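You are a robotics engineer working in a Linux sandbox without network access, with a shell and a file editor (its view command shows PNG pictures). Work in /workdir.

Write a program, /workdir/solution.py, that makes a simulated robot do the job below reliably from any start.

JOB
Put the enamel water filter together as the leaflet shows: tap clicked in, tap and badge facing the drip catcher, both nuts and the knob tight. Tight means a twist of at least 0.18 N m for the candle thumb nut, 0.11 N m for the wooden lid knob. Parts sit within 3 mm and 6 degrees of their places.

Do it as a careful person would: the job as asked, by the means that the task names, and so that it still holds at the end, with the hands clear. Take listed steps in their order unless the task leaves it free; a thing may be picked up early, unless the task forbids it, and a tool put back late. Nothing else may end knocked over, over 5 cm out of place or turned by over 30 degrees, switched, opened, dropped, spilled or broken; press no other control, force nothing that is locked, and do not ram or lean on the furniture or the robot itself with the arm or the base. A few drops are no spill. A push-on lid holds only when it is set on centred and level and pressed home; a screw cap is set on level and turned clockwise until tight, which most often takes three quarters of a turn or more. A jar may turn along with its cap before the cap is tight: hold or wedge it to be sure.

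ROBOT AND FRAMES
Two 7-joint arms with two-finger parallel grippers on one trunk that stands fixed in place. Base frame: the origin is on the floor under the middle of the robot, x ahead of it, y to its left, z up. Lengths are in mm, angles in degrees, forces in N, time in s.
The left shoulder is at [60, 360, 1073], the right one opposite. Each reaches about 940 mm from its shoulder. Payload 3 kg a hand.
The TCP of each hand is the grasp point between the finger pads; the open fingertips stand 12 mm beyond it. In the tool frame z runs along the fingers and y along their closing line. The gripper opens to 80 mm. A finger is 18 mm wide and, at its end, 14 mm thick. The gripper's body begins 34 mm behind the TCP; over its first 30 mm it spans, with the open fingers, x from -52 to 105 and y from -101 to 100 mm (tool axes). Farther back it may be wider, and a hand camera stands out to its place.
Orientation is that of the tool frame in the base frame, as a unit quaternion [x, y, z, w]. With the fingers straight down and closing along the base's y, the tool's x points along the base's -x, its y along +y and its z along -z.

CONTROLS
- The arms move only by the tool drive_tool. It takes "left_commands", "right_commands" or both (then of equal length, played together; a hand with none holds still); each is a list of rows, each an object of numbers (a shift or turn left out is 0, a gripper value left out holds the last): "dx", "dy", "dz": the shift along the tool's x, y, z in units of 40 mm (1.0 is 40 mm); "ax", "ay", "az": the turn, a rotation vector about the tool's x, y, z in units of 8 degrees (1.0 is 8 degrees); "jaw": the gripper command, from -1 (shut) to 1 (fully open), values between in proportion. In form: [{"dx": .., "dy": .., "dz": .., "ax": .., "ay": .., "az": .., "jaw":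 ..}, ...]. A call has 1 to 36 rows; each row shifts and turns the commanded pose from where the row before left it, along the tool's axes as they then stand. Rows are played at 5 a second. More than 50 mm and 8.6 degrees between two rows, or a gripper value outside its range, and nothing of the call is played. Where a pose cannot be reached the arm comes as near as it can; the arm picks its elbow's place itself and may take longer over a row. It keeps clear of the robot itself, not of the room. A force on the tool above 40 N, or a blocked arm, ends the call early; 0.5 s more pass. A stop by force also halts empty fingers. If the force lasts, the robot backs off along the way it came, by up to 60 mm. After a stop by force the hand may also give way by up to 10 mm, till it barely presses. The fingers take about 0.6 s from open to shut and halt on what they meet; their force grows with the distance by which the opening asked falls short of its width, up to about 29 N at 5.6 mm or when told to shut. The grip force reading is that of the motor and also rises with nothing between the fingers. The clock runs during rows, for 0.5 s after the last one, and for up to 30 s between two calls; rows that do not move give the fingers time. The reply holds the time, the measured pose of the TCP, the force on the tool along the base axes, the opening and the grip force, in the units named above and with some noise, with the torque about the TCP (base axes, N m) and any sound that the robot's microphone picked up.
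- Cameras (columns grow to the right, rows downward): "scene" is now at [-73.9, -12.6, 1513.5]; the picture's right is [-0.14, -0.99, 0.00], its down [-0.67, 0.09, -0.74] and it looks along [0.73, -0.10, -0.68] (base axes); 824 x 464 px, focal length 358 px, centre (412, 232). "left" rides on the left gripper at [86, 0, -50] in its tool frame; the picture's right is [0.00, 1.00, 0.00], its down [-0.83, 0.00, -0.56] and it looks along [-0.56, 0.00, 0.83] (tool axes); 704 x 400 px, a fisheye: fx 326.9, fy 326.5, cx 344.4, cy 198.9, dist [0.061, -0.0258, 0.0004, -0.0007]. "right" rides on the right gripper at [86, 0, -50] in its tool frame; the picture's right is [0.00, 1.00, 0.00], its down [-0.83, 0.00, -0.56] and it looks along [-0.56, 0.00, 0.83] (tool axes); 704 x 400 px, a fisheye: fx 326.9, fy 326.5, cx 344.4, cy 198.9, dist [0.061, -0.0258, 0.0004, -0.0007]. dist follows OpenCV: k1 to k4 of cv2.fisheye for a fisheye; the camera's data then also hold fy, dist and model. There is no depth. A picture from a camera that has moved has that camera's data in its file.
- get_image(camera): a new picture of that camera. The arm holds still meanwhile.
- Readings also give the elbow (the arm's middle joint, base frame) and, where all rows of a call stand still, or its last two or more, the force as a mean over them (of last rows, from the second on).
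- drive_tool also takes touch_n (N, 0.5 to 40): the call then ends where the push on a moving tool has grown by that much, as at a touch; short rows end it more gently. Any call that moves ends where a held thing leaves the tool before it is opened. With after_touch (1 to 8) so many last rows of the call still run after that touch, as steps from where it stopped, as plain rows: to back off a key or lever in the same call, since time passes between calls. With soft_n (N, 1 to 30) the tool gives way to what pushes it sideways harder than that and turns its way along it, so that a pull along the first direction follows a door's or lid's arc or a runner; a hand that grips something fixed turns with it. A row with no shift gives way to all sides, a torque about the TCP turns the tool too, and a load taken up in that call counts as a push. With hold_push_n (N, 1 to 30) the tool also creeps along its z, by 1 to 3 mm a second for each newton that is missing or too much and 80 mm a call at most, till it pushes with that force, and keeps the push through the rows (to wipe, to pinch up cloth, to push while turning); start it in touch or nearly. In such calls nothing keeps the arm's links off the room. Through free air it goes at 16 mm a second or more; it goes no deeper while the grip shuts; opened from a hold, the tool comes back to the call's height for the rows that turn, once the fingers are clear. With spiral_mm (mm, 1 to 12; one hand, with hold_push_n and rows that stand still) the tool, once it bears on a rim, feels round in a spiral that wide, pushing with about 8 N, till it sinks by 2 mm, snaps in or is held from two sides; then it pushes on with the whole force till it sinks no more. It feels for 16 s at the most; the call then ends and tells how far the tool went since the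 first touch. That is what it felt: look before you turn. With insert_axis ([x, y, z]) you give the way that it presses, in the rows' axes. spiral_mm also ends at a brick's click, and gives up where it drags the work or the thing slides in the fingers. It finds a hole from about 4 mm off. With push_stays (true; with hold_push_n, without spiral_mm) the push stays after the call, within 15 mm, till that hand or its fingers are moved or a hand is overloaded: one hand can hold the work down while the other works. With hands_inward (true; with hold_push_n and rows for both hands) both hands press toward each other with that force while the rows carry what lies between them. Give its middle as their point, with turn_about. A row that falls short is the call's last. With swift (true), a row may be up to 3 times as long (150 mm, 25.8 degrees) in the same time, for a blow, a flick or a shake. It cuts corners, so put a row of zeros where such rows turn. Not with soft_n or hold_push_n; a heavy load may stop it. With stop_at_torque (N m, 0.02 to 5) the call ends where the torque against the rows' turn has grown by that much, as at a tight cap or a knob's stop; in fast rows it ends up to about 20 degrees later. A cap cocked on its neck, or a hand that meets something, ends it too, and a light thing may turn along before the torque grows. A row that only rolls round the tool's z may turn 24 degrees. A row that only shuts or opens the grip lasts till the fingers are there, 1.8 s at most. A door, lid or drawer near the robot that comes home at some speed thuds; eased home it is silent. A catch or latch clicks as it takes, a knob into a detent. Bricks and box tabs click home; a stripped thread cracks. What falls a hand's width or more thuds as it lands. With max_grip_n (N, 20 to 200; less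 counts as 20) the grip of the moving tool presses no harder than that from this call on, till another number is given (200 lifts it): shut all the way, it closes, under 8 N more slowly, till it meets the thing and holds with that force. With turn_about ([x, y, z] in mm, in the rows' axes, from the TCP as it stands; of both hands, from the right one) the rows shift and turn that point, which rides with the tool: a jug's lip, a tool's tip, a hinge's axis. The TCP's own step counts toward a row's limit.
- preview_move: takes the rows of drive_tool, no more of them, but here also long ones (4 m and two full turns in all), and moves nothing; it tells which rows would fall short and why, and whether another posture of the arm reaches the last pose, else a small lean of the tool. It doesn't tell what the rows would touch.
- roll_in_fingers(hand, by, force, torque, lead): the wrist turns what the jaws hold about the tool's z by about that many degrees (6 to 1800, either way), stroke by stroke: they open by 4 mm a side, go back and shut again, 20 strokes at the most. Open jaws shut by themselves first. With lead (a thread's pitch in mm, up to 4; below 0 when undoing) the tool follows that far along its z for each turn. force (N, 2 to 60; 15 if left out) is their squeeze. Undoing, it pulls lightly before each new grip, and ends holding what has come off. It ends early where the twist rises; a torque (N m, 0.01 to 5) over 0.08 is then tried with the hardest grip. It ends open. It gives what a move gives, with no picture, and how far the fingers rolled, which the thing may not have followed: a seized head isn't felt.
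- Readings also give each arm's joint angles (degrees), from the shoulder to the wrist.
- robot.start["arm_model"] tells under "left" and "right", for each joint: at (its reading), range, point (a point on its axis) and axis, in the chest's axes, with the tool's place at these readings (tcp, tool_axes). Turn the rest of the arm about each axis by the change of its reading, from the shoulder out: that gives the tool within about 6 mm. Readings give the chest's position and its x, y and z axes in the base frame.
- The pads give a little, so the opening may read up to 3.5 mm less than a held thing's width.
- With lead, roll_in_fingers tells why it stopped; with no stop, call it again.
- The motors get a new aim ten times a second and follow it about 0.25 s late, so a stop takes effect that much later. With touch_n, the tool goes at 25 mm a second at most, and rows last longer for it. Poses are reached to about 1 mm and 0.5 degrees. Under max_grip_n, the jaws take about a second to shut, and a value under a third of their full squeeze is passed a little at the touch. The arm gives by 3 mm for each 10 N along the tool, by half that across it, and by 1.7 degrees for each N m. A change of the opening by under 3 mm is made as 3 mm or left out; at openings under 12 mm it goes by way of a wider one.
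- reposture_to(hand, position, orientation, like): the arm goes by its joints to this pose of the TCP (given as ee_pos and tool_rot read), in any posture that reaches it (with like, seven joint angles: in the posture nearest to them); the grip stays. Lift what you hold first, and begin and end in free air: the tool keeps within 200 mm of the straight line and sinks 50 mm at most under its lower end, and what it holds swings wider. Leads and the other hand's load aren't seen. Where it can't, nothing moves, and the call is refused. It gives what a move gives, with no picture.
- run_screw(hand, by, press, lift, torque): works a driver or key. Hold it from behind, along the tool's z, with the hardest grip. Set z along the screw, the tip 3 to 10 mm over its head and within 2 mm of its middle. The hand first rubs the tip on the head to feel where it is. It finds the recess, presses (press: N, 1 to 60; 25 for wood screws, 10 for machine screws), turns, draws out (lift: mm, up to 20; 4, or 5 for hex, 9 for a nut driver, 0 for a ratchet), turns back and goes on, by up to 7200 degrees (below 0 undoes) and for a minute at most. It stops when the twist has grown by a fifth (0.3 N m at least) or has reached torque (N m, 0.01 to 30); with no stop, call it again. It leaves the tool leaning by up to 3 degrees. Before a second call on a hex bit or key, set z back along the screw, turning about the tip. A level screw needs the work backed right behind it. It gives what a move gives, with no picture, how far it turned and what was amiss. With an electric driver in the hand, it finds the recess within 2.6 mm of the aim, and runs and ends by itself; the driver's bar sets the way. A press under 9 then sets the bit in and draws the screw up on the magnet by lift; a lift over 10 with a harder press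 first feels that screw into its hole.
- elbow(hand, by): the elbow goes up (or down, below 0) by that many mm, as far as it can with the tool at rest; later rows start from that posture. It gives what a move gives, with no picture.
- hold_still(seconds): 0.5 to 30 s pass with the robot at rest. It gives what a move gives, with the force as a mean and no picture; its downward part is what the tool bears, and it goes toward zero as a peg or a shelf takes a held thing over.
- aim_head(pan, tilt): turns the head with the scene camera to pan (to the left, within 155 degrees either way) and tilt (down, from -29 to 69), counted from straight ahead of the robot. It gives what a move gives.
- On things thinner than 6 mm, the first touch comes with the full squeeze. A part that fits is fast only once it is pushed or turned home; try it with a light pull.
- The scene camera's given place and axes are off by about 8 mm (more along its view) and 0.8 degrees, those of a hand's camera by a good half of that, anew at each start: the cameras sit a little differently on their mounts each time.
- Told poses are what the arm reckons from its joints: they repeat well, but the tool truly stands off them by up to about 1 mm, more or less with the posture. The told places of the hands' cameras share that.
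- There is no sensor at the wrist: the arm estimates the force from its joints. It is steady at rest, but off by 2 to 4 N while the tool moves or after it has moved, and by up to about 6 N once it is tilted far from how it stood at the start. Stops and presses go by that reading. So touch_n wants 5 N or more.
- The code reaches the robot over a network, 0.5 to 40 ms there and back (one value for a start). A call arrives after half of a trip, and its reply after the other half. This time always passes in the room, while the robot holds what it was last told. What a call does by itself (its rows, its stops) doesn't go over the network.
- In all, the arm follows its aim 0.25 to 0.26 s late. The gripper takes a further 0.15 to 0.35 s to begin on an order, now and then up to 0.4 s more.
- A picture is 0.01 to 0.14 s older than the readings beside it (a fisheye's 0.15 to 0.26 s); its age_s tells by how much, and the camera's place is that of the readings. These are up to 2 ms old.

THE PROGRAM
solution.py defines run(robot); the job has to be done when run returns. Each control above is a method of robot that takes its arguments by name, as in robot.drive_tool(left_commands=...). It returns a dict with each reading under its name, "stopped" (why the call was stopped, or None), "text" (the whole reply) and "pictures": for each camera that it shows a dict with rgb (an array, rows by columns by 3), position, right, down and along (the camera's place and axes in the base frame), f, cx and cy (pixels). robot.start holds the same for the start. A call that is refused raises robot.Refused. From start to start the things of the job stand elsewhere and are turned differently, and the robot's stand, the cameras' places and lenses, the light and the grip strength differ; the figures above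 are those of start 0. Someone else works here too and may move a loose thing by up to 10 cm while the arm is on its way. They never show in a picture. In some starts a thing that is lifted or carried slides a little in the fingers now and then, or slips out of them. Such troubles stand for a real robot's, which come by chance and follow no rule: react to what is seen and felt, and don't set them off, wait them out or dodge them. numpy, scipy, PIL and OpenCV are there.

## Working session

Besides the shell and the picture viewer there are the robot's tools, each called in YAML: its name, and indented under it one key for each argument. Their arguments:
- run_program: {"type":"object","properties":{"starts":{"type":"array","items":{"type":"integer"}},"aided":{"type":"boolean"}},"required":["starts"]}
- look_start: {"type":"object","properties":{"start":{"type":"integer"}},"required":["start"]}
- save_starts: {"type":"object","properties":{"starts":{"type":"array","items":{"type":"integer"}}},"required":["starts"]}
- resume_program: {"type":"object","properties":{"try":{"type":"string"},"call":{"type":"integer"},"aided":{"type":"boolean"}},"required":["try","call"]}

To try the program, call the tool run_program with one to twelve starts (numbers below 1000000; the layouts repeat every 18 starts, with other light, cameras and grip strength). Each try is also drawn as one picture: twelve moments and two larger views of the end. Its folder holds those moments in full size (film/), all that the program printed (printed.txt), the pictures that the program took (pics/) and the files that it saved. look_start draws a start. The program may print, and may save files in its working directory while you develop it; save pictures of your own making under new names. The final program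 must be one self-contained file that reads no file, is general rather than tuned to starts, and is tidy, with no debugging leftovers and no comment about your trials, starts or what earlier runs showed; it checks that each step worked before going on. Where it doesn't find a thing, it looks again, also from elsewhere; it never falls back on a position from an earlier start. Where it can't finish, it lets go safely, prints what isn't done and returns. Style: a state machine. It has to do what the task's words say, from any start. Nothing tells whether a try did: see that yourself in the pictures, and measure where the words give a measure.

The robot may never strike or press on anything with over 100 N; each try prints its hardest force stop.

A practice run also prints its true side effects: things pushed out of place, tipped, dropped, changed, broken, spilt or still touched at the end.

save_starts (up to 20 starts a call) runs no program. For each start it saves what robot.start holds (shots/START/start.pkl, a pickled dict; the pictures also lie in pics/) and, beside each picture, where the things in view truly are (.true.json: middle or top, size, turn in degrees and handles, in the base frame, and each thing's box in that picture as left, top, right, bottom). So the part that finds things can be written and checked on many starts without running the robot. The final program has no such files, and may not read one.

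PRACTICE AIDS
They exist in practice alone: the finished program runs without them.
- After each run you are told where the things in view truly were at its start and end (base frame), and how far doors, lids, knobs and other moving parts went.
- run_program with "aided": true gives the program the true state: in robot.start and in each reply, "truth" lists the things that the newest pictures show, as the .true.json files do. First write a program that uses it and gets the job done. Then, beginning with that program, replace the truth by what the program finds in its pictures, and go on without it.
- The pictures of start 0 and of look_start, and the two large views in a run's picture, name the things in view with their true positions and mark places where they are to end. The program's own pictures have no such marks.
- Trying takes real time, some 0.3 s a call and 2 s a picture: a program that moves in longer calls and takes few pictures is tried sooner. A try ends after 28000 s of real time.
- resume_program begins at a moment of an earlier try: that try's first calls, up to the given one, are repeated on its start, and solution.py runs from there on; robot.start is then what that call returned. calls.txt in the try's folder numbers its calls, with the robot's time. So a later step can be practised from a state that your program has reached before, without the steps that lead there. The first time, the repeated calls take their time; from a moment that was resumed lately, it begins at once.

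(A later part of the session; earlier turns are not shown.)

```bash
cd /workdir; cat src/a_geom.py src/c_parts.py
```

```text
"""Puts the enamel water filter together, in the order of its leaflet."""
import collections
import contextlib
import functools
import itertools

import cv2
import numpy as np
from scipy import ndimage
from scipy.spatial.transform import Rotation

X, Y, Z = np.eye(3)
TABLE = 730.0


class Setback(Exception):
    """A step did not work out; its text says what was seen or felt."""


class Slip(Setback):
    """The fingers have lost what they held."""


# ---------------------------------------------------------------- geometry

def unit(v):
    v = np.asarray(v, float)
    return v / np.maximum(np.linalg.norm(v, axis=-1, keepdims=True), 1e-12)


def dot(a, b):
    return np.sum(a * b, axis=-1)


def turn(axis, degrees=1.0):
    return Rotation.from_rotvec(np.asarray(axis, float) * degrees, degrees=True).as_matrix()


def wrap(degrees):
    return (degrees + 180.0) % 360.0 - 180.0


def heading(degrees):
    a = np.radians(degrees)
    return np.stack([np.cos(a), np.sin(a), np.zeros_like(a)], axis=-1)


def azimuth(v):
    return np.degrees(np.arctan2(v[1], v[0]))


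def flat(v):
    """Length of v's horizontal part."""
    return float(np.hypot(v[0], v[1]))


def at_height(p, z):
    return np.array([p[0], p[1], z], float)


class Pose:
    """A rigid frame: place p and rotation R."""

    def __init__(self, p, R=None):
        self.p = np.array(p, float)
        self.R = np.eye(3) if R is None else np.array(R, float)

    @classmethod
    def level(cls, p, yaw=0.0):
        return cls(p, turn(Z, yaw))

    def __matmul__(self, other):
        return Pose(self(other.p), self.R @ other.R)

    def __call__(self, points):
        return np.asarray(points, float) @ self.R.T + self.p

    def inverse(self):
        return Pose(-self.R.T @ self.p, self.R.T)

    def shifted(self, shift):
        return Pose(self.p + shift, self.R)

    def nudged(self, step, frame=None):
        """Shifted by step[:3] and turned by step[3:] in a frame (by default a level one at p)."""
        frame = frame or Pose(self.p)
        return frame @ Pose(step[:3], turn(step[3:])) @ frame.inverse() @ self

    def distance_to(self, other):
        return float(np.linalg.norm(self.p - other.p))

    def angle_to(self, other):
        return np.degrees(Rotation.from_matrix(self.R.T @ other.R).magnitude())

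    @property
    def yaw(self):
        return azimuth(self.R[:, 0])

    @property
    def tilt(self):
        return np.degrees(np.arccos(np.clip(self.R[2, 2], -1, 1)))



# ---------------------------------------------------------------- the parts

DOWN = np.diag([-1.0, 1.0, -1.0])
RIM_RADIUS, POT_HEIGHT, ROD_OFFSET, ROD_TOP = 83.6, 120.0, 39.0, 108.0
SEAT, FRAME = np.array([42.8, 0, 66.0]), np.array([-102.7, 0, 14.0])
STEM_HEIGHT, SOCKET_MOUTH = 34.2, 104.4
POT_WALL = (0 * Z, 83.0, 116.0)
HUNG = (1, 1, 3, 3, 2, 1)
LAID = Pose([-36, 0, 21], turn(Y, 90))


def hand(p, yaw, lean=(0, 0, 0)):
    """A tool pose with the fingers down, then swung by |lean| degrees toward lean.

    At yaw 0 the fingers close along the base's y and the camera looks along its x.
    """
    return Pose(p, turn(np.cross(lean, Z)) @ turn(Z, yaw) @ DOWN)


def hand_angles(pose):
    """The yaw and lean of hand() for a tool pose."""
    fingers = pose.R[:, 2]
    lean = unit(at_height(fingers, 0)) * np.degrees(np.arctan2(flat(fingers), -fingers[2]))
    return azimuth((turn(np.cross(Z, lean)) @ pose.R @ DOWN)[:, 0]), lean


def pinch(p, yaw, lean=0.0):
    """A tool pose whose fingers close along a level line."""
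    return hand(p, yaw, lean * heading(yaw))


def outside(*excess):
    """Signed distance to a solid, from the excess over each of its bounds."""
    excess = np.stack(excess)
    return np.linalg.norm(np.maximum(excess, 0), axis=0) + np.minimum(excess.max(0), 0)


class Drum:
    """An upright cylinder or tube."""

    def __init__(self, radius, low, high, bore=-1e3, x=0.0, y=0.0):
        self.radius, self.low, self.high, self.bore, self.centre = radius, low, high, bore, [x, y, 0]

    def distance(self, points):
        r, z = np.linalg.norm((points - self.centre)[:, :2], axis=1), points[:, 2]
        return outside(np.maximum(r - self.radius, self.bore - r), np.maximum(self.low - z, z - self.high))

    def cloud(self):
        ring = heading(np.linspace(0, 360, 8 + int(self.radius / 4), endpoint=False)) * self.radius
        heights = np.linspace(self.low, self.high, 2 + int((self.high - self.low) / 40))
        core = Z * heights.mean() + X * max(self.bore + self.radius, 0) / 2
        return np.vstack([ring + Z * z for z in heights] + [core]) + self.centre


class Block:
    def __init__(self, low, high):
        self.low, self.high = np.array(low, float), np.array(high, float)

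    def distance(self, points):
        return outside(*np.maximum(self.low - points, points - self.high).T)

    def cloud(self):
        spans = [np.linspace(a, b, 2 + int((b - a) / 30)) for a, b in zip(self.low, self.high)]
        return np.array([*itertools.product(*spans), (self.low + self.high) / 2])


def annulus(inner, outer, centre=0.0):
    return lambda x, y: (np.hypot(x - centre, y) >= inner) & (np.hypot(x - centre, y) <= outer)


def oblong(half_x, half_y, hole=(0, 0), centre=0.0):
    return lambda x, y: ((np.abs(x - centre) <= half_x) & (np.abs(y) <= half_y)
                         & ((np.abs(x - centre) >= hole[0]) | (np.abs(y) >= hole[1])))


class Kind:
    """What all parts of one kind share. Its frame has the origin under the part's middle.

    patches (colour, height, weight, region) tell how it looks from afar, at each of yaws; shape
    holds its edges and solids its bulk. grips are tool poses on it and width is what the jaws read
    there. mark holds the edges that tell its yaw on the stand, held those that show from a grip, and seat
    those by which the next part is aimed. play is how far it may slide and swing in the fingers.
    """

    def __init__(self, name, shape, solids, patches=(), yaws=(0,), grips=(), width=0.0,
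                 mark=None, held=None, seat=None, play=(0.6, 0.3, 3, 1, 1, 0.3)):
        self.name, self.shape, self.solids, self.patches = name, shape, solids, patches
        self.yaws, self.grips, self.width = yaws, grips, width
        self.mark, self.held, self.seat, self.play = mark, held or shape, seat or shape, play
        self.cloud = np.vstack([solid.cloud() for solid in solids])
        self.radius, self.height = np.linalg.norm(self.cloud[:, :2], axis=1).max(), self.cloud[:, 2].max()
        self.round = len(yaws) == 1
        self.spread = SLIDE if self.round else SLIDE_TURN
        self.gape = min(width + 26, 70)

    def distance(self, pose, points):
        local = pose.inverse()(points)
        return np.min([solid.distance(local) for solid in self.solids], 0)


def round_grips(height, leans):
    return [pinch(Z * max(height, 13.5 + abs(lean) / 12), yaw, lean)
            for yaw in range(0, 360, 15) for lean in leans]


def puck_kind(name, radius, height, hole, colour, width, grip_height):
    """A small round part. Held, it may stand out against its own colour, so any edge counts then."""
    def outline(channel, count):
        shape = Shape((0 * Z, radius - 1.5, height - 1))
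        shape.rim(radius, height, 1, channel, 1.3).rim(radius, 0, -1, channel, 1.3)
        return shape.ring(hole, height, -1, channel, count=count) if hole else shape

    patches = [(colour, height, 1, annulus(hole + 2, radius - 2)), (colour, height / 2, -1, annulus(25, 31))]
    return Kind(name, outline(colour, 12), [Drum(radius, 0, height)], patches, width=width, held=outline(ANY, 20),
                play=(0.4, 0.3, 3, 0, 0, 0), grips=round_grips(grip_height, (0, 20, -20, -35, -50)))


def candle_kind():
    shape = Shape((0 * Z, 21, 69)).rim(22.75, 72, 1, BLUE, 1).rim(22.75, 66, -1, BLUE, 1).rim(22.75, 0, -1, BLUE, 1)
    seat = Shape(*shape.cups).rim(22.75, 72, 1, BLUE, 1, 96).rod(Z * 73, Z * 83, 3.9, ANY, step=1)
    patches = [(BLUE, 72, 1, annulus(12, 21)), (BLUE, 69, -1, annulus(29, 35))]
    return Kind("filter candle", shape.ring(4.75, 72, -1, BLUE, count=12), [Drum(22.75, 0, 72)], patches,
                grips=round_grips(68, (0, 20, -20, 35, -35, -50)), width=42.7, seat=seat)


def fallen_candle_kind():
    """A candle that lies on its side, with its upper end toward x."""
    out = heading(np.arange(0, 360, 10))
    edges = Shape().rim(22.75, 72, 1, BLUE, 1).rim(22.75, 0, -1, BLUE, 1).rod(Z * 9, Z * 63, 21.7, LIGHT)
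    edges.loop(out * 22.5 + Z * 66, out, BLUE).loop(out[::-1] * 22.5 + Z * 6, out[::-1], BLUE)
    patches = [(BLUE, 32, 1.5, oblong(39, 18, (28, 30))), (BLUE, 32, -1.5, oblong(20, 20))]
    grips = [pinch([x, 0, 21], yaw, lean) for x in (22, -22) for yaw in (0, 180) for lean in (0, 30, -40, -48, -56)]
    return Kind("fallen candle", Shape().join(edges, LAID), [Block([-36, -22, 0], [36, 22, 43])], patches,
                range(0, 180, 10), grips, 42.7)


def pot_kind(name, foot, mark, extras, tips=Shape()):
    wall = (Z * (foot + 1), 84.3, 114 - foot)
    shape = Shape(wall).ring(83.65, 118.15, 1, DARK, 1.87, 60).ring(83.65, 118.15, -1, DARK, 1.87, 60)
    held = Shape(POT_WALL).join(shape).rod(Z * 20, Z * 85, 84.7, TEAL, step=8).rim(84.5, foot, -1, TEAL, count=150)
    patches = [(DARK, 118, 1.3, annulus(81.5, 85.8)), (DARK, 118, -1, annulus(66, 76))]
    grips = [pinch(heading(side) * RIM_RADIUS + Z * height, side + way, lean)
             for side in range(0, 360, 15) for way in (90, -90)
             for lean, height in ((0, 100), (15, 102), (-15, 102), (30, 109), (-30, 109))]
    solids = [Drum(85.5, 0, POT_HEIGHT, 80), Drum(50, 0, 14)] + extras
    return Kind(name, shape, solids, patches, grips=grips, width=3.8, mark=mark, held=held.join(tips),
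                seat=Shape(wall).join(shape).join(tips), play=HUNG)


def tank_kind():
    socket = Shape().ring(12.9, SOCKET_MOUTH, 1, ANY, count=24).ring(8.8, SOCKET_MOUTH, -1, ANY, count=24)
    socket.rod(Z * 89, Z * 103, 12.9, ANY, step=2)
    mark = Shape(POT_WALL).join(socket, Pose(Z * STEM_HEIGHT, turn(Y, -90)))
    return pot_kind("tank", 1.8, mark, [Block([-SOCKET_MOUTH, -13, 21], [-85, 13, 47])])


def badge_shape():
    around = np.radians(np.arange(0, 360, 9))
    out = heading(180 + 15.8 * np.cos(around))
    return Shape(POT_WALL).loop(out * 85.4 + np.outer(67.7 + 11.3 * np.sin(around), Z), out, PALE)


def chamber_kind():
    rods = Shape()
    for y in (ROD_OFFSET, -ROD_OFFSET):
        rods.rod([0, y, 60], [0, y, ROD_TOP - 1], 3.9, ANY, step=4)
    solids = [Drum(4, 0, ROD_TOP, y=y) for y in (ROD_OFFSET, -ROD_OFFSET)]
    return pot_kind("top chamber", 11, badge_shape().join(rods), solids, rods)


def lid_kind():
    shape = Shape((Z * 9, 84, 3)).ring(85.2, 10, 1, TEAL, count=90)
    patches = [(TEAL, 14, 1.1, annulus(30, 80)), (TEAL, 10, -1, annulus(95, 105))]
    solids = [Drum(87, 0, 14), Drum(55, 0, 23), Drum(12, 0, 39), Drum(4, 0, 51)]
    return Kind("lid", shape, solids, patches, width=23.5, play=HUNG,
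                grips=round_grips(40, (0, 10, 20, -10, -20, -30)))


def stand_kind():
    shape = Shape((at_height(SEAT, 55), 95, 16))
    shape.box([-142.5, -100.3, 0], [142.5, 100.3, 14.5], WOOD, 5, step=8, skip=[(0, 1)])
    seat = Shape().rim(97.2, 73.8, 1, WOOD, 1.4, 64).ring(90.5, 73.8, -1, LIGHT, count=48)
    shape.join(seat, Pose(at_height(SEAT, 0)))
    solids = [Block([-142.5, -100, 0], [142.5, 100, 14]), Drum(97.3, 54, 74, 87, x=SEAT[0]),
              Drum(88, 14, 66, x=SEAT[0])]
    for side in (1, -1):
        y, (front, back) = side * 46.8, FRAME[0] + np.array([-26.5, 26.5])
        shape.mark([front, y, 20.5], [back, y, 20.5], Z, -side * Y, LIGHT, step=6)
        for x, inward in ((front, X), (back, -X)):
            shape.mark([x, y, 20.5], [x, side * 15, 20.5], Z, inward, LIGHT, step=6)
    patches = [(WOOD, 14, 0.5, oblong(138, 96)), (WOOD, 72, 0.6, annulus(0, 93, SEAT[0])),
               (WOOD, 7, -1.2, oblong(82, 124, (66, 108), -85))]
    grips = [pinch([-114, 0, 27.5], yaw) for yaw in (0, 180)]
    return Kind("stand", shape, solids, patches, range(-40, 41, 8), grips, 26)


def catcher_kind():
    shape = Shape(*[(Y * y + Z, 23, 20) for y in (-21, 0, 21)])
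    shape.box([-24.8, -44.8, 0], [24.8, 44.8, 21.8], DARK, 2.8)
    corners = np.array([[21, 41, 22], [-21, 41, 22], [-21, -41, 22], [21, -41, 22]])
    for a, b, outward in zip(corners, np.roll(corners, -1, 0), (Y, -X, -Y, X)):
        shape.mark(a, b, Z, outward, LIGHT, step=5)
    patches = [(DARK, 11, 1.2, oblong(28, 48)), (DARK, 11, -1.2, oblong(46, 66, (37, 57)))]
    grips = [pinch([0, y, 25], yaw, lean) for y in (30, 0, -30) for yaw in (90, -90) for lean in (0, 20, -20, -35)]
    return Kind("drip catcher", shape, [Block([-25, -45, 0], [25, 45, 22])], patches, range(0, 180, 15),
                grips=grips, width=49.2)


def tap_kind():
    """The tap's origin lies where the table is under it as it lies on its rest, stem along x."""
    stem = Shape().rod(Z * 13, Z * 26, 6.8, ANY, step=2).rim(6.8, 27.7, 1, ANY, 2, count=16)
    shape = Shape(([-20.5, 0, 45], 5.5, 29), ([-19.5, 0, 26], 9.5, 17), ([0, 0, 26], 9.5, 17))
    shape.box([-30, -11.3, 25], [11.3, 11.3, 44.4], ANY, 1.5, step=3, skip=[(2, 0)])
    shape.mark([-30, -8, 28], [-30, 8, 28], -X, -Z, ANY, step=2)
    shape.box([-24.5, -5.7, 49], [-16.4, 5.7, 75.1], DARK, 3.2, step=1.5, skip=[(2, 0)])
    shape.join(stem, Pose(Z * STEM_HEIGHT, turn(Y, 90)))
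    flanks = Shape()
    for side in (1, -1):
        flanks.mark([-29, side * 11.3, 43], [-2, side * 11.3, 43], Z, side * Y, OFF_WOOD, step=1)
    patches = [(WOOD, 10, 1.0, oblong(24, 22, centre=-9)), (WOOD, 10, -1, annulus(50, 58, -9)),
               (DARK, 66, 0.5, annulus(0, 5, -20.5))]
    solids = [Block([-30, -12, 9], [11, 12, 45]), Block([-25, -6, 45], [-16, 6, 75]),
              Block([11, -7, 27], [28, 7, 41])]
    return Kind("tap", shape, solids, patches, range(0, 360, 15), width=23.8, mark=flanks,
                grips=[pinch([-13, 0, 43.5], 0, lean) for lean in (20, 25, 30)])


def open_pads():
    """The edges of the black finger pads, in the frame of a fully open hand."""
    shape = Shape()
    for side in (np.array([1, 1, 1]), np.array([1, -1, 1])):
        for a, b, face, outward in (([8.7, 49.5, -4.1], [8.7, 49.4, 7.9], X, Y),
                                    ([-7.3, 48.55, -5.65], [6.7, 48.55, -5.65], -Z, Y),
                                    ([8.7, 42, 9.45], [8.7, 48, 9.45], X, Z),
                                    ([-9.3, 42, -5.5], [-9.3, 47, -5.5], -Z, -X)):
            shape.mark(side * a, side * b, face, side * outward, DARK, step=2)
    return shape


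PADS, BADGE = open_pads(), badge_shape()
STAND, CATCHER, TANK, TAP = stand_kind(), catcher_kind(), tank_kind(), tap_kind()
CHAMBER, CANDLE, FALLEN_CANDLE, LID = chamber_kind(), candle_kind(), fallen_candle_kind(), lid_kind()
SEAL = puck_kind("candle seal", 16, 10, 4.5, RED, 28.6, 13.5)
NUT = puck_kind("thumb nut", 15, 14, 4.15, BLUE, 28.7, 16)
KNOB = puck_kind("lid knob", 15.8, 22, 0, WOOD, 31, 17)
POTS = (TANK, CHAMBER)
MARK_SPOTS = {TANK: [[-x, y, STEM_HEIGHT + 12] for x in range(90, 103, 3) for y in (-6, 0, 6)],
              CHAMBER: [[-85, y, z] for y in range(-10, 11, 5) for z in (63, 68, 73)]}
REST = Kind("tap rest", Shape(), [Block([-33, -22, 0], [15, 22, 24])])


class Part:
    """One part: where it is, where it last stood on the table, and its place on the part that takes it.

    Once it is placed, it follows that part.
    """

    def __init__(self, kind, base=None, place=None):
        self.kind, self.base, self.place = kind, base, place
        self.placed, self._pose, self.source = False, None, None

    @property
    def pose(self):
        return self.base.pose @ self._pose if self.placed else self._pose

    @pose.setter
    def pose(self, pose):
        self._pose = self.base.pose.inverse() @ pose if self.placed else pose

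    def set(self, pose, placed):
        self.placed = placed
        self.pose = pose

    def land(self):
        """Takes it that the part has come straight down: into its place if it was over that."""
        floor = self.goal.p[2] if flat(self.goal.p - self.pose.p) < 15 else TABLE
        self.set(Pose.level(at_height(self.pose.p, floor), self.pose.yaw), False)

    def stands_on(self, other):
        return self.placed and (self.base is other or self.base.stands_on(other))

    @property
    def on_table(self):
        return self.pose.p[2] < TABLE + 3

    @property
    def goal(self):
        return self.base.pose @ self.place

    def distance(self, points):
        return self.kind.distance(self.pose, points)

    def gap(self, kind, pose):
        """The least distance to a part of that kind at that pose."""
        apart = flat(pose.p - self.pose.p) - kind.radius - self.kind.radius
        if apart > 80:
            return apart
        return min(self.distance(pose(kind.cloud)).min(), kind.distance(pose, self.pose(self.kind.cloud)).min())
```

```bash
cd /workdir; cat src/d_find.py src/e_arm.py
```

```text
# ---------------------------------------------------------------- finding parts

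ASKEW = 2.2


@functools.cache
def stencil(region, yaw):
    """A patch's region, turned by yaw, as a filter that takes the mean over it."""
    x, y = np.meshgrid(*[np.arange(-70, 71) * CELL] * 2, indexing="ij")
    c, s, _ = heading(yaw)
    inside = region(c * x + s * y, c * y - s * x)
    reach = np.abs(np.argwhere(inside) - 70).max()
    return (inside / inside.sum())[70 - reach:71 + reach, 70 - reach:71 + reach].astype(np.float32)


def guesses(kind, view, count):
    """The poses on the table at which the kind's colour patches suit a view best."""
    planes = [(weight * view.overhead(colour, height), region) for colour, height, weight, region in kind.patches]
    scores = np.array([sum(cv2.filter2D(plane, -1, stencil(region, yaw), borderType=cv2.BORDER_CONSTANT)
                           for plane, region in planes) for yaw in kind.yaws])
    for _ in range(count):
        k, i, j = np.unravel_index(scores.argmax(), scores.shape)
        if scores[k, i, j] < 0.35:
            return
        yield Pose.level(GRID[i, j], kind.yaws[k])
        near = int(np.clip(kind.radius / 2, 15, 40) / CELL)
        alike = np.abs(wrap(np.array(kind.yaws) - kind.yaws[k])) < 20
        scores[alike, max(i - near, 0):i + near + 1, max(j - near, 0):j + near + 1] = 0


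def find_mark(kind, pose, views, screens):
    """Fits a pot's yaw by its mark. Where none shows, the mark is taken to be on the hidden side."""
    def bare_wall(at):
        points, hiding = at(MARK_SPOTS[kind]), [*screens, *kind.mark.screens(at)]
        return sum(view.sample(view.masks[TEAL], view.project(points)) @ view.sees(points, hiding) for view in views)

    poses = [Pose.level(pose.p, yaw) for yaw in range(0, 360, 3)]
    matches = [[Match(kind.mark, p, view, 3, screens) for view in views] for p in poses]
    merits = np.array([sum(len(m.points) - 0.5 * m.expected for m in each) - 2 * bare_wall(p)
                       for p, each in zip(poses, matches)])
    merits += 0.1 * ndimage.gaussian_filter1d(merits, 10, mode="wrap")
    peaks = np.flatnonzero(merits == ndimage.maximum_filter1d(merits, 3, mode="wrap"))
    fits = [fit(kind.mark, poses[k], views, (1, 1, 0, 0, 0, 5), (5, 3, 2), screens)
            for k in peaks[np.argsort(-merits[peaks])][:8]]
    best = max(fits, key=lambda found: found.merit - 2 * bare_wall(found.pose))
    best.pose = Pose.level(pose.p, best.pose.yaw)
    return best


def landmarks(views):
    """Sightings (part, view, its pose in that view alone) of the plainest parts, each seen often.

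    A sighting's height is free, as the camera may be nearer or farther than it is told to be.
    """
    sightings = []
    for kind in (TANK, LID, STAND, CANDLE, SEAL, NUT, KNOB):
        seen = {}
        for view in views:
            for guess in guesses(kind, view, 3):
                found = fit(kind.shape, guess, [view], np.add(kind.spread, [0, 0, 8, 0, 0, 0]), (10, 8, 6, 4, 2))
                if found.good and found.hits >= 20:
                    foot = Pose.level(view.on_plane(view.project(found.pose.p), TABLE), found.pose.yaw)
                    part = next((p for p in seen if p.pose.distance_to(foot) < 32), None) or Part(kind)
                    part.pose = part.pose or foot
                    seen.setdefault(part, {})[view] = found.pose
        sightings += [(part, *item) for part in seen if len(seen[part]) >= 3 for item in seen[part].items()]
    return sightings


def calibrate(sightings):
    """Fits the cameras' mounts to the sightings and to the hands' own open pads.

    Each view may also be off a little by itself, as the told poses of an arm are.
    """
    parts = list({part: None for part, _, _ in sightings})
    views = list({view: None for _, view, _ in sightings})
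    lenses = list({view.lens: None for view in views})
    blocks = {item: slice(6 * k, 6 * k + 6) for k, item in enumerate(lenses + parts + views)}
    spread = np.concatenate([[8, 8, 12, 1, 1, 1]] * len(lenses) + [[0.6] * 3 + [0.04] * 3] * len(views))
    spread = np.insert(spread, 6 * len(lenses), np.concatenate([part.kind.spread for part in parts]) + 1e-4)
    origins = {part: part.pose for part in parts} | {view: view.tool for view in views}
    values = np.zeros(len(spread))
    for lens in lenses:
        values[blocks[lens]] = lens.mount

    def equations(part, match):
        view, rows = match.view, np.zeros((len(match.points), len(values)))
        pose = part.pose if part else view.tool
        rows[:, blocks[view.lens]] = -(match.slopes(pose, view.pose.p).reshape(-1, 3) @ view.pose.R).reshape(-1, 6)
        if part:
            rows[:, blocks[part]] = match.slopes(pose, pose.p)
            rows[:, blocks[view]] = -match.slopes(pose, view.tool.p)
        return np.c_[rows, match.errors(pose)]

    for reach in (None, 5, 3, 2):
        matches = [(part, Match(part.kind.shape, part.pose if reach else pose, view, reach or 2))
                   for part, view, pose in sightings]
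        matches += [(None, Match(PADS, view.tool, view, 2 * reach)) for view in views if reach]
        for scale in (reach, reach / 3, 0.5) if reach else (30, 10, 4, 2, 1):
            rows = np.vstack([equations(part, match) for part, match in matches])
            values += robust_step(rows[:, :-1], rows[:, -1], scale, values, spread)
            for lens in lenses:
                lens.mount = values[blocks[lens]].copy()
            for part in parts:
                part.pose = origins[part].nudged(values[blocks[part]])
            for view in views:
                view.tool = origins[view].nudged(values[blocks[view]])


class Scene:
    """All parts as they were last seen, and where the table is bare."""

    def __init__(self):
        self.stand, self.rest = Part(STAND), Part(REST)
        self.catcher, self.tank = Part(CATCHER, self.stand, Pose(FRAME)), Part(TANK, self.stand, Pose(SEAT))
        self.tap = Part(TAP, self.tank, Pose([-118.3, 0, 0]))
        self.chamber = Part(CHAMBER, self.tank, Pose(Z * 110))
        self.seals, self.candles = ([Part(kind, self.chamber, Pose([0, y, z])) for y in (ROD_OFFSET, -ROD_OFFSET)]
                                    for kind, z in ((SEAL, 14), (CANDLE, 24)))
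        self.nuts = [Part(NUT, candle, Pose(Z * CANDLE.height)) for candle in self.candles]
        self.lid = Part(LID, self.chamber, Pose(Z * 113))
        self.knob = Part(KNOB, self.lid, Pose(Z * 40))
        self.parts = [self.tank, self.chamber, self.stand, self.lid, *self.candles, self.knob,
                      *self.nuts, *self.seals, self.catcher, self.tap]
        self.bare, self.calibrated = np.zeros(GRID.shape[:2], bool), False

    def known(self, *but):
        return [part for part in (*self.parts, self.rest) if part.pose and part not in but]

    def under(self, part):
        """What lies between the fingers as they take a part."""
        return (part, self.rest) if part is self.tap else (part,)

    def copy(self):
        scene = Scene()
        for ours, theirs in zip((*self.parts, self.rest), (*scene.parts, scene.rest)):
            theirs.pose = ours.pose
        return scene

    def screens(self, *but):
        return [screen for part in self.known(*but) for screen in part.kind.shape.screens(part.pose)]

    def sight(self, part, views, shape=None, spread=None, start=None):
        """Fits the part near its known pose. Its height may give a little, as the camera's is unsure."""
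        spread = spread or (10, 10, 1.5, 0, 0, 0 if part.kind.round else 10)
        nearest = min(view.pose.distance_to(part.pose.shifted(Z * part.kind.height / 2)) for view in views)
        reach = float(np.clip(1800 / nearest, 6, 16))
        return fit(shape or part.kind.shape, start or part.pose, views, spread, (reach, reach / 2, 3, 2),
                   self.screens(part))

    def sight_on_base(self, part, views):
        """Fits a part that lies on its base, where it may also sit askew."""
        spread = (3, 3, 2, 2, 2, 0 if part.kind.round else 3)
        fits = [self.sight(part, views, spread=spread)]
        if not fits[0].good or fits[0].pose.tilt > ASKEW:
            level = Pose.level(at_height(part.pose.p, part.goal.p[2]), part.pose.yaw)
            starts = [level.nudged(np.r_[3 * Z, tilt * heading(side)]) for tilt in (3, 6) for side in range(0, 360, 30)]
            fits += [self.sight(part, views, spread=spread, start=start) for start in (level, *starts)]
        return max(fits, key=lambda found: found.merit)

    def follow(self, part, views):
        """Brings the part's pose up to date if it is near where it was; tells whether it is."""
        level = part.placed or part.on_table
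        found = self.sight(part, views) if level else self.sight_on_base(part, views)
        if found.good:
            part.pose = Pose.level(at_height(found.pose.p, part.pose.p[2]), found.pose.yaw) if level else found.pose
        return found.good

    def search(self, part, views, within=np.inf):
        """Seeks the part on the table where no other part is; tells whether it was found."""
        kind, others, screens = part.kind, self.known(part, self.rest), self.screens(part)

        def possible(pose):
            return ((not part.pose or flat(pose.p - part.pose.p) < within)
                    and all(other.gap(kind, pose) > -4 for other in others if not other.stands_on(part)))

        starts = [guess for view in views for guess in guesses(kind, view, 4)]
        if self.tank.stands_on(part):
            starts = [part.pose.shifted([x, y, 0]) for x, y in itertools.product(range(-48, 49, 12), repeat=2)]
        tried, fits = [], []
        for guess in starts:
            if possible(guess) and not any(guess.distance_to(t) < 8 and guess.angle_to(t) < 10 for t in tried):
                tried.append(guess)
                fits.append(fit(kind.shape, guess, views, kind.spread, (10, 5, 3, 2), screens))
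        best = max((f for f in fits if f.good and possible(f.pose)), key=lambda f: f.merit, default=None)
        if best:
            yaw = part.pose.yaw if kind.round and part.pose else best.pose.yaw
            part.set(Pose.level(best.pose.p, yaw), False)
        return bool(best)

    def search_tipped(self, part, views):
        """Seeks a candle that stood as one that has fallen away from its foot, and the other way round."""
        kind, last = part.kind, part.pose
        if last and part in self.candles:
            part.kind = FALLEN_CANDLE if kind is CANDLE else CANDLE
            if self.search(part, views):
                part.pose @= Pose.level(0 * Z, 180 * (part.pose.inverse()(last.p)[0] > 0))
                return True
            part.kind = kind
        return False

    def notice(self, view, *but):
        """Seeks the loose parts that this view should show and does not."""
        for part in self.known(self.rest, *but):
            if not part.placed:
                found = self.sight(part, [view])
                if found.expected >= 30 and found.support < 0.35:
                    self.search(part, [view], 130)

    def find_yaw(self, pot, views):
        """Sets a pot's yaw by its mark; tells whether the mark showed."""
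        found = find_mark(pot.kind, pot.pose, views, self.screens(pot))
        pot.pose = found.pose
        return found.hits >= 20 and found.support > 0.5

    def follow_turn(self, pot, part, shape, views):
        """Brings a pot's yaw up to date by a shape on a part that turns with it; tells whether that showed."""
        axis, screens = Pose(pot.pose.p), self.screens(part)
        best = max((fit(shape, part.pose.nudged(np.r_[0 * Z, yaw * Z], axis), views, (1, 1, 1.5, 0, 0, 2),
                        (5, 3, 2), screens, axis) for yaw in range(-30, 31, 2)), key=lambda found: found.merit)
        shown = best.hits >= 20 and best.support > 0.45
        if shown:
            pot.pose = Pose.level(pot.pose.p, pot.pose.yaw + best.pose.yaw - part.pose.yaw)
        return shown

    def take_stock(self, views):
        """Finds all loose parts in a survey's views; gives those that did not show."""
        for _ in range(0 if self.calibrated else 2):
            sightings = landmarks(views)
            if len(sightings) < 10:
                return self.parts
            calibrate(sightings)
        missing = [part for part in self.parts if not part.placed and not (part.pose and self.follow(part, views))
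                   and not self.search(part, views) and not self.search_tipped(part, views)]
        pots = [pot for pot in (self.tank, self.chamber) if pot not in missing and pot.on_table]
        if len(pots) == 2:
            poses = [pot.pose for pot in pots]
            poses.sort(key=lambda pose: max(find_mark(CHAMBER, pose, views, ()).merit, 0))
            self.tank.pose, self.chamber.pose = poses
        for pot in pots:
            self.find_yaw(pot, views)
        self.rest.pose = self.rest.pose or self.tap.pose
        self.bare = np.max([view.overhead(PALE, 0) for view in views], 0) > 0.5
        self.calibrated |= not missing
        return missing


# ---------------------------------------------------------------- arms

FAST, CARRY, SLOW, CREEP, FEEL = 230.0, 120.0, 50.0, 15.0, 5.0
MAX_ROLL = 155.0
GIVE = 0.6

# The gripper as spheres (x, y, z, radius) in the tool frame; a finger's y counts from its pad.
FINGER = np.array([[x, y, z, r] for x in (-2.5, 2.5) for y, z, r in ((7, 5, 7), (9, -7, 8.5))] + [[0, 16, -21, 13]])
PALM = np.array([[x, y, -47, 13] for x in (-13, 0, 13) for y in range(-88, 89, 16)]
                + [[0, y, z, 28] for y in (-76, -38, 0, 38, 76) for z in (-70, -98)]
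                + [[-38, 0, -54, 18], [-38, 0, -76, 18], [50, 0, -86, 14], [88, 0, -54, 18], [90, 0, -72, 20]]
                + [[0, -60, -133, 34], [0, 0, -130, 48], [0, 0, -170, 50], [0, 0, -215, 58]])
# The forearm as spheres (share of the way from wrist to elbow, offset to the left, radius).
FOREARM = np.array([[0, 0, 60], [0, 75, 60], [0.2, 75, 55], [0.2, 10, 45], [0.4, 50, 60], [0.6, 10, 68], [0.8, 0, 68]])


class Arm:
    """One arm: its readings, its reach and bulk, what it holds, and its moves in base coordinates."""

    def __init__(self, robot, side):
        self.robot, self.side, self.sign = robot, side, 1 if side == "left" else -1
        self.shoulder = np.array([60.0, 360.0 * self.sign, 1073.0])
        self.home = hand([580, 500 * self.sign, 1090], 0)
        self.lens, self.sounds = Lens(), ""
        self.load = self.hold = self.first_hold = self.way_out = None
        self.read(robot.start)
        self.aim = self.pose

    def read(self, reply):
        def value(name):
            return np.array(reply[f"{self.side}_{name}"], float)
        self.pose = Pose(value("ee_pos"), Rotation.from_quat(value("tool_rot")).as_matrix())
        self.opening, self.force, self.torque = float(value("opening")), value("ft_force"), value("ft_torque")
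        self.joints, self.stopped = value("joint angles"), reply["stopped"]
        self.sounds += "".join(line for line in reply["text"].splitlines() if line.startswith("heard"))

    def mid_yaw(self, point):
        """The hand's yaw at that point with the wrist's last joint in the middle of its range."""
        return azimuth(point - self.shoulder) - 45 * self.sign

    def roll(self, pose):
        return wrap(hand_angles(pose)[0] - self.mid_yaw(pose.p))

    def wrist(self, pose):
        """Where the forearm ends."""
        fingers = pose.R[:, 2]
        centre = pose.p - 207 * fingers
        span = centre - self.shoulder
        return centre - 88 * unit(span - (span @ fingers) * fingers)

    def stretch(self, pose):
        """Distance from the shoulder to the wrist; the straight arm spans 719 mm."""
        return float(np.linalg.norm(self.wrist(pose) - self.shoulder))

    def strain(self, pose, reserve=0.0):
        """How near a pose is to the ends of the arm's range, less a reserve: 0 well within, inf beyond."""
        stretch = self.stretch(pose)
        if not 336 + reserve < stretch < 708 - reserve:
            return np.inf
        roll = abs(self.roll(pose))
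        if roll > MAX_ROLL - reserve:
            return np.inf
        return max(stretch - 670, 0) / 15 + max(450 - stretch, 0) / 30 + max(roll - 110, 0) / 30

    def body(self, pose, opening, since=None):
        """Spheres that fill the fingers, the hand and the forearm at a pose.

        They leave the elbow room to wander aside, the more the farther the hand has turned since a pose.
        """
        finger = FINGER + [0, opening / 2, 0, 0]
        spheres = np.vstack([finger, finger * [1, -1, 1, 1], PALM])
        wrist = self.wrist(pose)
        span = min(self.stretch(pose), 718)
        back, along = unit(self.shoulder - wrist), (span ** 2 + 393 ** 2 - 326 ** 2) / (2 * span)
        forearm = along * back + np.sqrt(max(393 ** 2 - along ** 2, 0)) * unit(Z - back[2] * back)
        fingers = pose.R[:, 2]
        left = unit(np.cross(fingers, forearm))
        limb = 88 * np.cross(left, fingers) - 207 * fingers + FOREARM[:, :2] @ [forearm, left]
        since = since or pose
        across = wrap(self.mid_yaw(pose.p) - self.mid_yaw(since.p))
        swing = turn(fingers, min(6 + abs(across) + abs(self.roll(pose) - self.roll(since)) / 3, 30))
        return np.vstack([np.c_[pose(spheres[:, :3]), spheres[:, 3]],
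                          *(np.c_[pose.p + each, FOREARM[:, 2]] for each in (limb, limb @ swing, limb @ swing.T))])

    def between(self, start, end, step, swing):
        """Poses on the straight way to end, at most step mm and swing degrees apart.

        The hand turns the way round that keeps the wrist within its range.
        """
        (_, lean0), (_, lean1) = hand_angles(start), hand_angles(end)
        yaw0, yaw1 = (self.mid_yaw(pose.p) + self.roll(pose) for pose in (start, end))
        angle = np.hypot(yaw1 - yaw0, np.linalg.norm(lean1 - lean0))
        count = int(max(start.distance_to(end) / step, angle / swing)) + 1
        return [hand(start.p + s * (end.p - start.p), yaw0 + s * (yaw1 - yaw0), lean0 + s * (lean1 - lean0))
                for s in np.arange(1, count + 1) / count]

    def play(self, rows, **options):
        """Plays rows; tells whether they ran to their end."""
        for k in range(0, len(rows), 36):
            self.read(self.robot.drive_tool(**{f"{self.side}_commands": rows[k:k + 36]}, **options))
            if self.stopped:
                self.aim = self.pose
                return False
        return True

    def move(self, *targets, speed=FAST, **options):
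        """Goes straight from target to target; tells whether it got to the last.

        Rows count in tenths of a mm, so each one makes up for the rounding of the one before.
        """
        rows, last = [], self.aim
        for target in targets:
            for pose in self.between(last, target, speed / 5, np.clip(speed / 20, 1, 8)):
                step = last.inverse() @ pose
                shift, spin = step.p.round(1), Rotation.from_matrix(step.R).as_rotvec(degrees=True)
                rows.append(dict(zip(("dx", "dy", "dz", "ax", "ay", "az"), np.r_[shift / 40, spin / 8].tolist())))
                last = Pose(last(shift), pose.R)
            rows.append({})
        if self.play(rows, **options):
            self.aim = last
            if self.pose.distance_to(last) < 12 and self.pose.angle_to(last) < 5:
                return True
            self.aim = self.pose
        return False

    def settle(self, target):
        """Goes to a target close by and takes out what is left between it and the measured pose."""
        self.move(target, speed=SLOW)
        for _ in range(3):
            if self.stopped or self.pose.distance_to(target) < 0.35:
                break
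            self.aim = Pose(target.p - 0.7 * (target.p - self.pose.p), self.pose.R)
            self.move(target, speed=SLOW)

    def press(self, rows, force, **options):
        """Plays rows while the tool pushes with that force, for which its aim stays ahead of it."""
        through = self.play(rows, hold_push_n=force, **options)
        if through:
            self.aim = self.pose @ Pose(Z * GIVE * force)
        return through

    def jaws(self, opening):
        self.play([{"jaw": float(np.clip(opening / 40 - 1, -1, 1))}, {}, {}])

    def grips(self, kind):
        return self.opening > 1.5 and abs(self.opening - kind.width) < 4

    def rest(self):
        self.read(self.robot.hold_still(seconds=0.5))

    def unwind(self):
        """Brings the elbow back over the arm, where body() takes it to be, if it has wandered to a side."""
        pitch, swing = np.radians(self.joints[1:3])
        if abs(np.sin(pitch) * np.sin(swing)) > 0.06:
            like = self.joints + 1.3 * self.joints[2] * np.array([np.cos(pitch), 0, -1, 0, 0, 0, 0])
            orientation = Rotation.from_matrix(self.aim.R).as_quat().tolist()
            with contextlib.suppress(self.robot.Refused):
                self.read(self.robot.reposture_to(hand=self.side, position=self.aim.p.tolist(),
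                                                  orientation=orientation, like=like.tolist()))
            self.aim = self.pose

    def look(self):
        self.rest()
        picture = self.robot.get_image(camera=self.side)["pictures"][self.side]
        return View(picture, self.lens, self.pose, self.opening)
```

```bash
cd /workdir; for s in 1013 1014 1015; do echo == $s; cat runs/061_start$s/printed.txt; wc -l runs/061_start$s/calls.txt; done; head -70 runs/061_start1013/calls.txt | cut -c1-200
```

```text
== 1013
place_stand: the filter candle is no longer in the fingers
place_stand: the filter candle is not where it was seen last
place_stand: the filter candle is not where it was seen last
place_stand: the filter candle is not where it was seen last
place_stand: the filter candle is not where it was seen last
Not done: tank, top chamber, lid, filter candle, filter candle, lid knob, thumb nut, thumb nut, candle seal, candle seal, drip catcher, tap
462 runs/061_start1013/calls.txt
== 1014
The water filter is put together.
1127 runs/061_start1014/calls.txt
== 1015
place_candles: the filter candle is no longer in the fingers
place_lid: no hand can take the lid to its place
place_lid: no hand can take the lid to its place
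place_lid: no hand can take the lid to its place
place_lid: no hand can take the lid to its place
place_lid: no hand can take the lid to its place
Not done: lid, lid knob
1041 runs/061_start1015/calls.txt
1 1.2 s drive_tool
2 3.6 s drive_tool
3 5.8 s drive_tool
4 6.8 s hold_still
5 6.8 s get_image
6 9.3 s drive_tool
7 10.4 s hold_still
8 10.4 s get_image
9 14.7 s drive_tool
10 15.8 s reposture_to
11 16.8 s hold_still
12 16.8 s get_image
13 19.4 s drive_tool
14 20.4 s hold_still
15 20.4 s get_image
16 21.6 s drive_tool
17 23.7 s drive_tool
18 24.6 s drive_tool
19 25.6 s hold_still
20 25.6 s get_image
21 28.2 s drive_tool
22 29.2 s hold_still
23 29.2 s get_image
24 33.6 s drive_tool
25 34.8 s reposture_to
26 35.9 s hold_still
27 35.9 s get_image
28 38.4 s drive_tool
29 39.4 s hold_still
30 39.4 s get_image
31 70.7 s drive_tool
32 73.5 s drive_tool
33 74.5 s reposture_to
34 75.5 s hold_still
35 75.6 s get_image
36 76.6 s drive_tool
37 81.3 s drive_tool
38 82.3 s hold_still
39 82.3 s get_image
40 83.4 s drive_tool
41 84.3 s drive_tool
42 85.2 s drive_tool
43 86.1 s drive_tool
44 87.6 s drive_tool
45 89.2 s drive_tool
46 91.4 s drive_tool
47 92.5 s drive_tool
48 95.5 s drive_tool
49 96.4 s drive_tool
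50 97.4 s hold_still
51 97.5 s get_image
52 100.0 s drive_tool
53 101.0 s hold_still
54 101.0 s get_image
55 105.4 s drive_tool
56 106.6 s reposture_to
57 107.6 s hold_still
58 107.6 s get_image
59 110.1 s drive_tool
60 111.1 s hold_still
61 111.2 s get_image
62 113.1 s drive_tool
63 115.4 s drive_tool
64 116.3 s drive_tool
65 117.3 s hold_still
66 117.3 s get_image
67 119.9 s drive_tool
68 120.9 s reposture_to
69 121.9 s hold_still
70 121.9 s get_image
```

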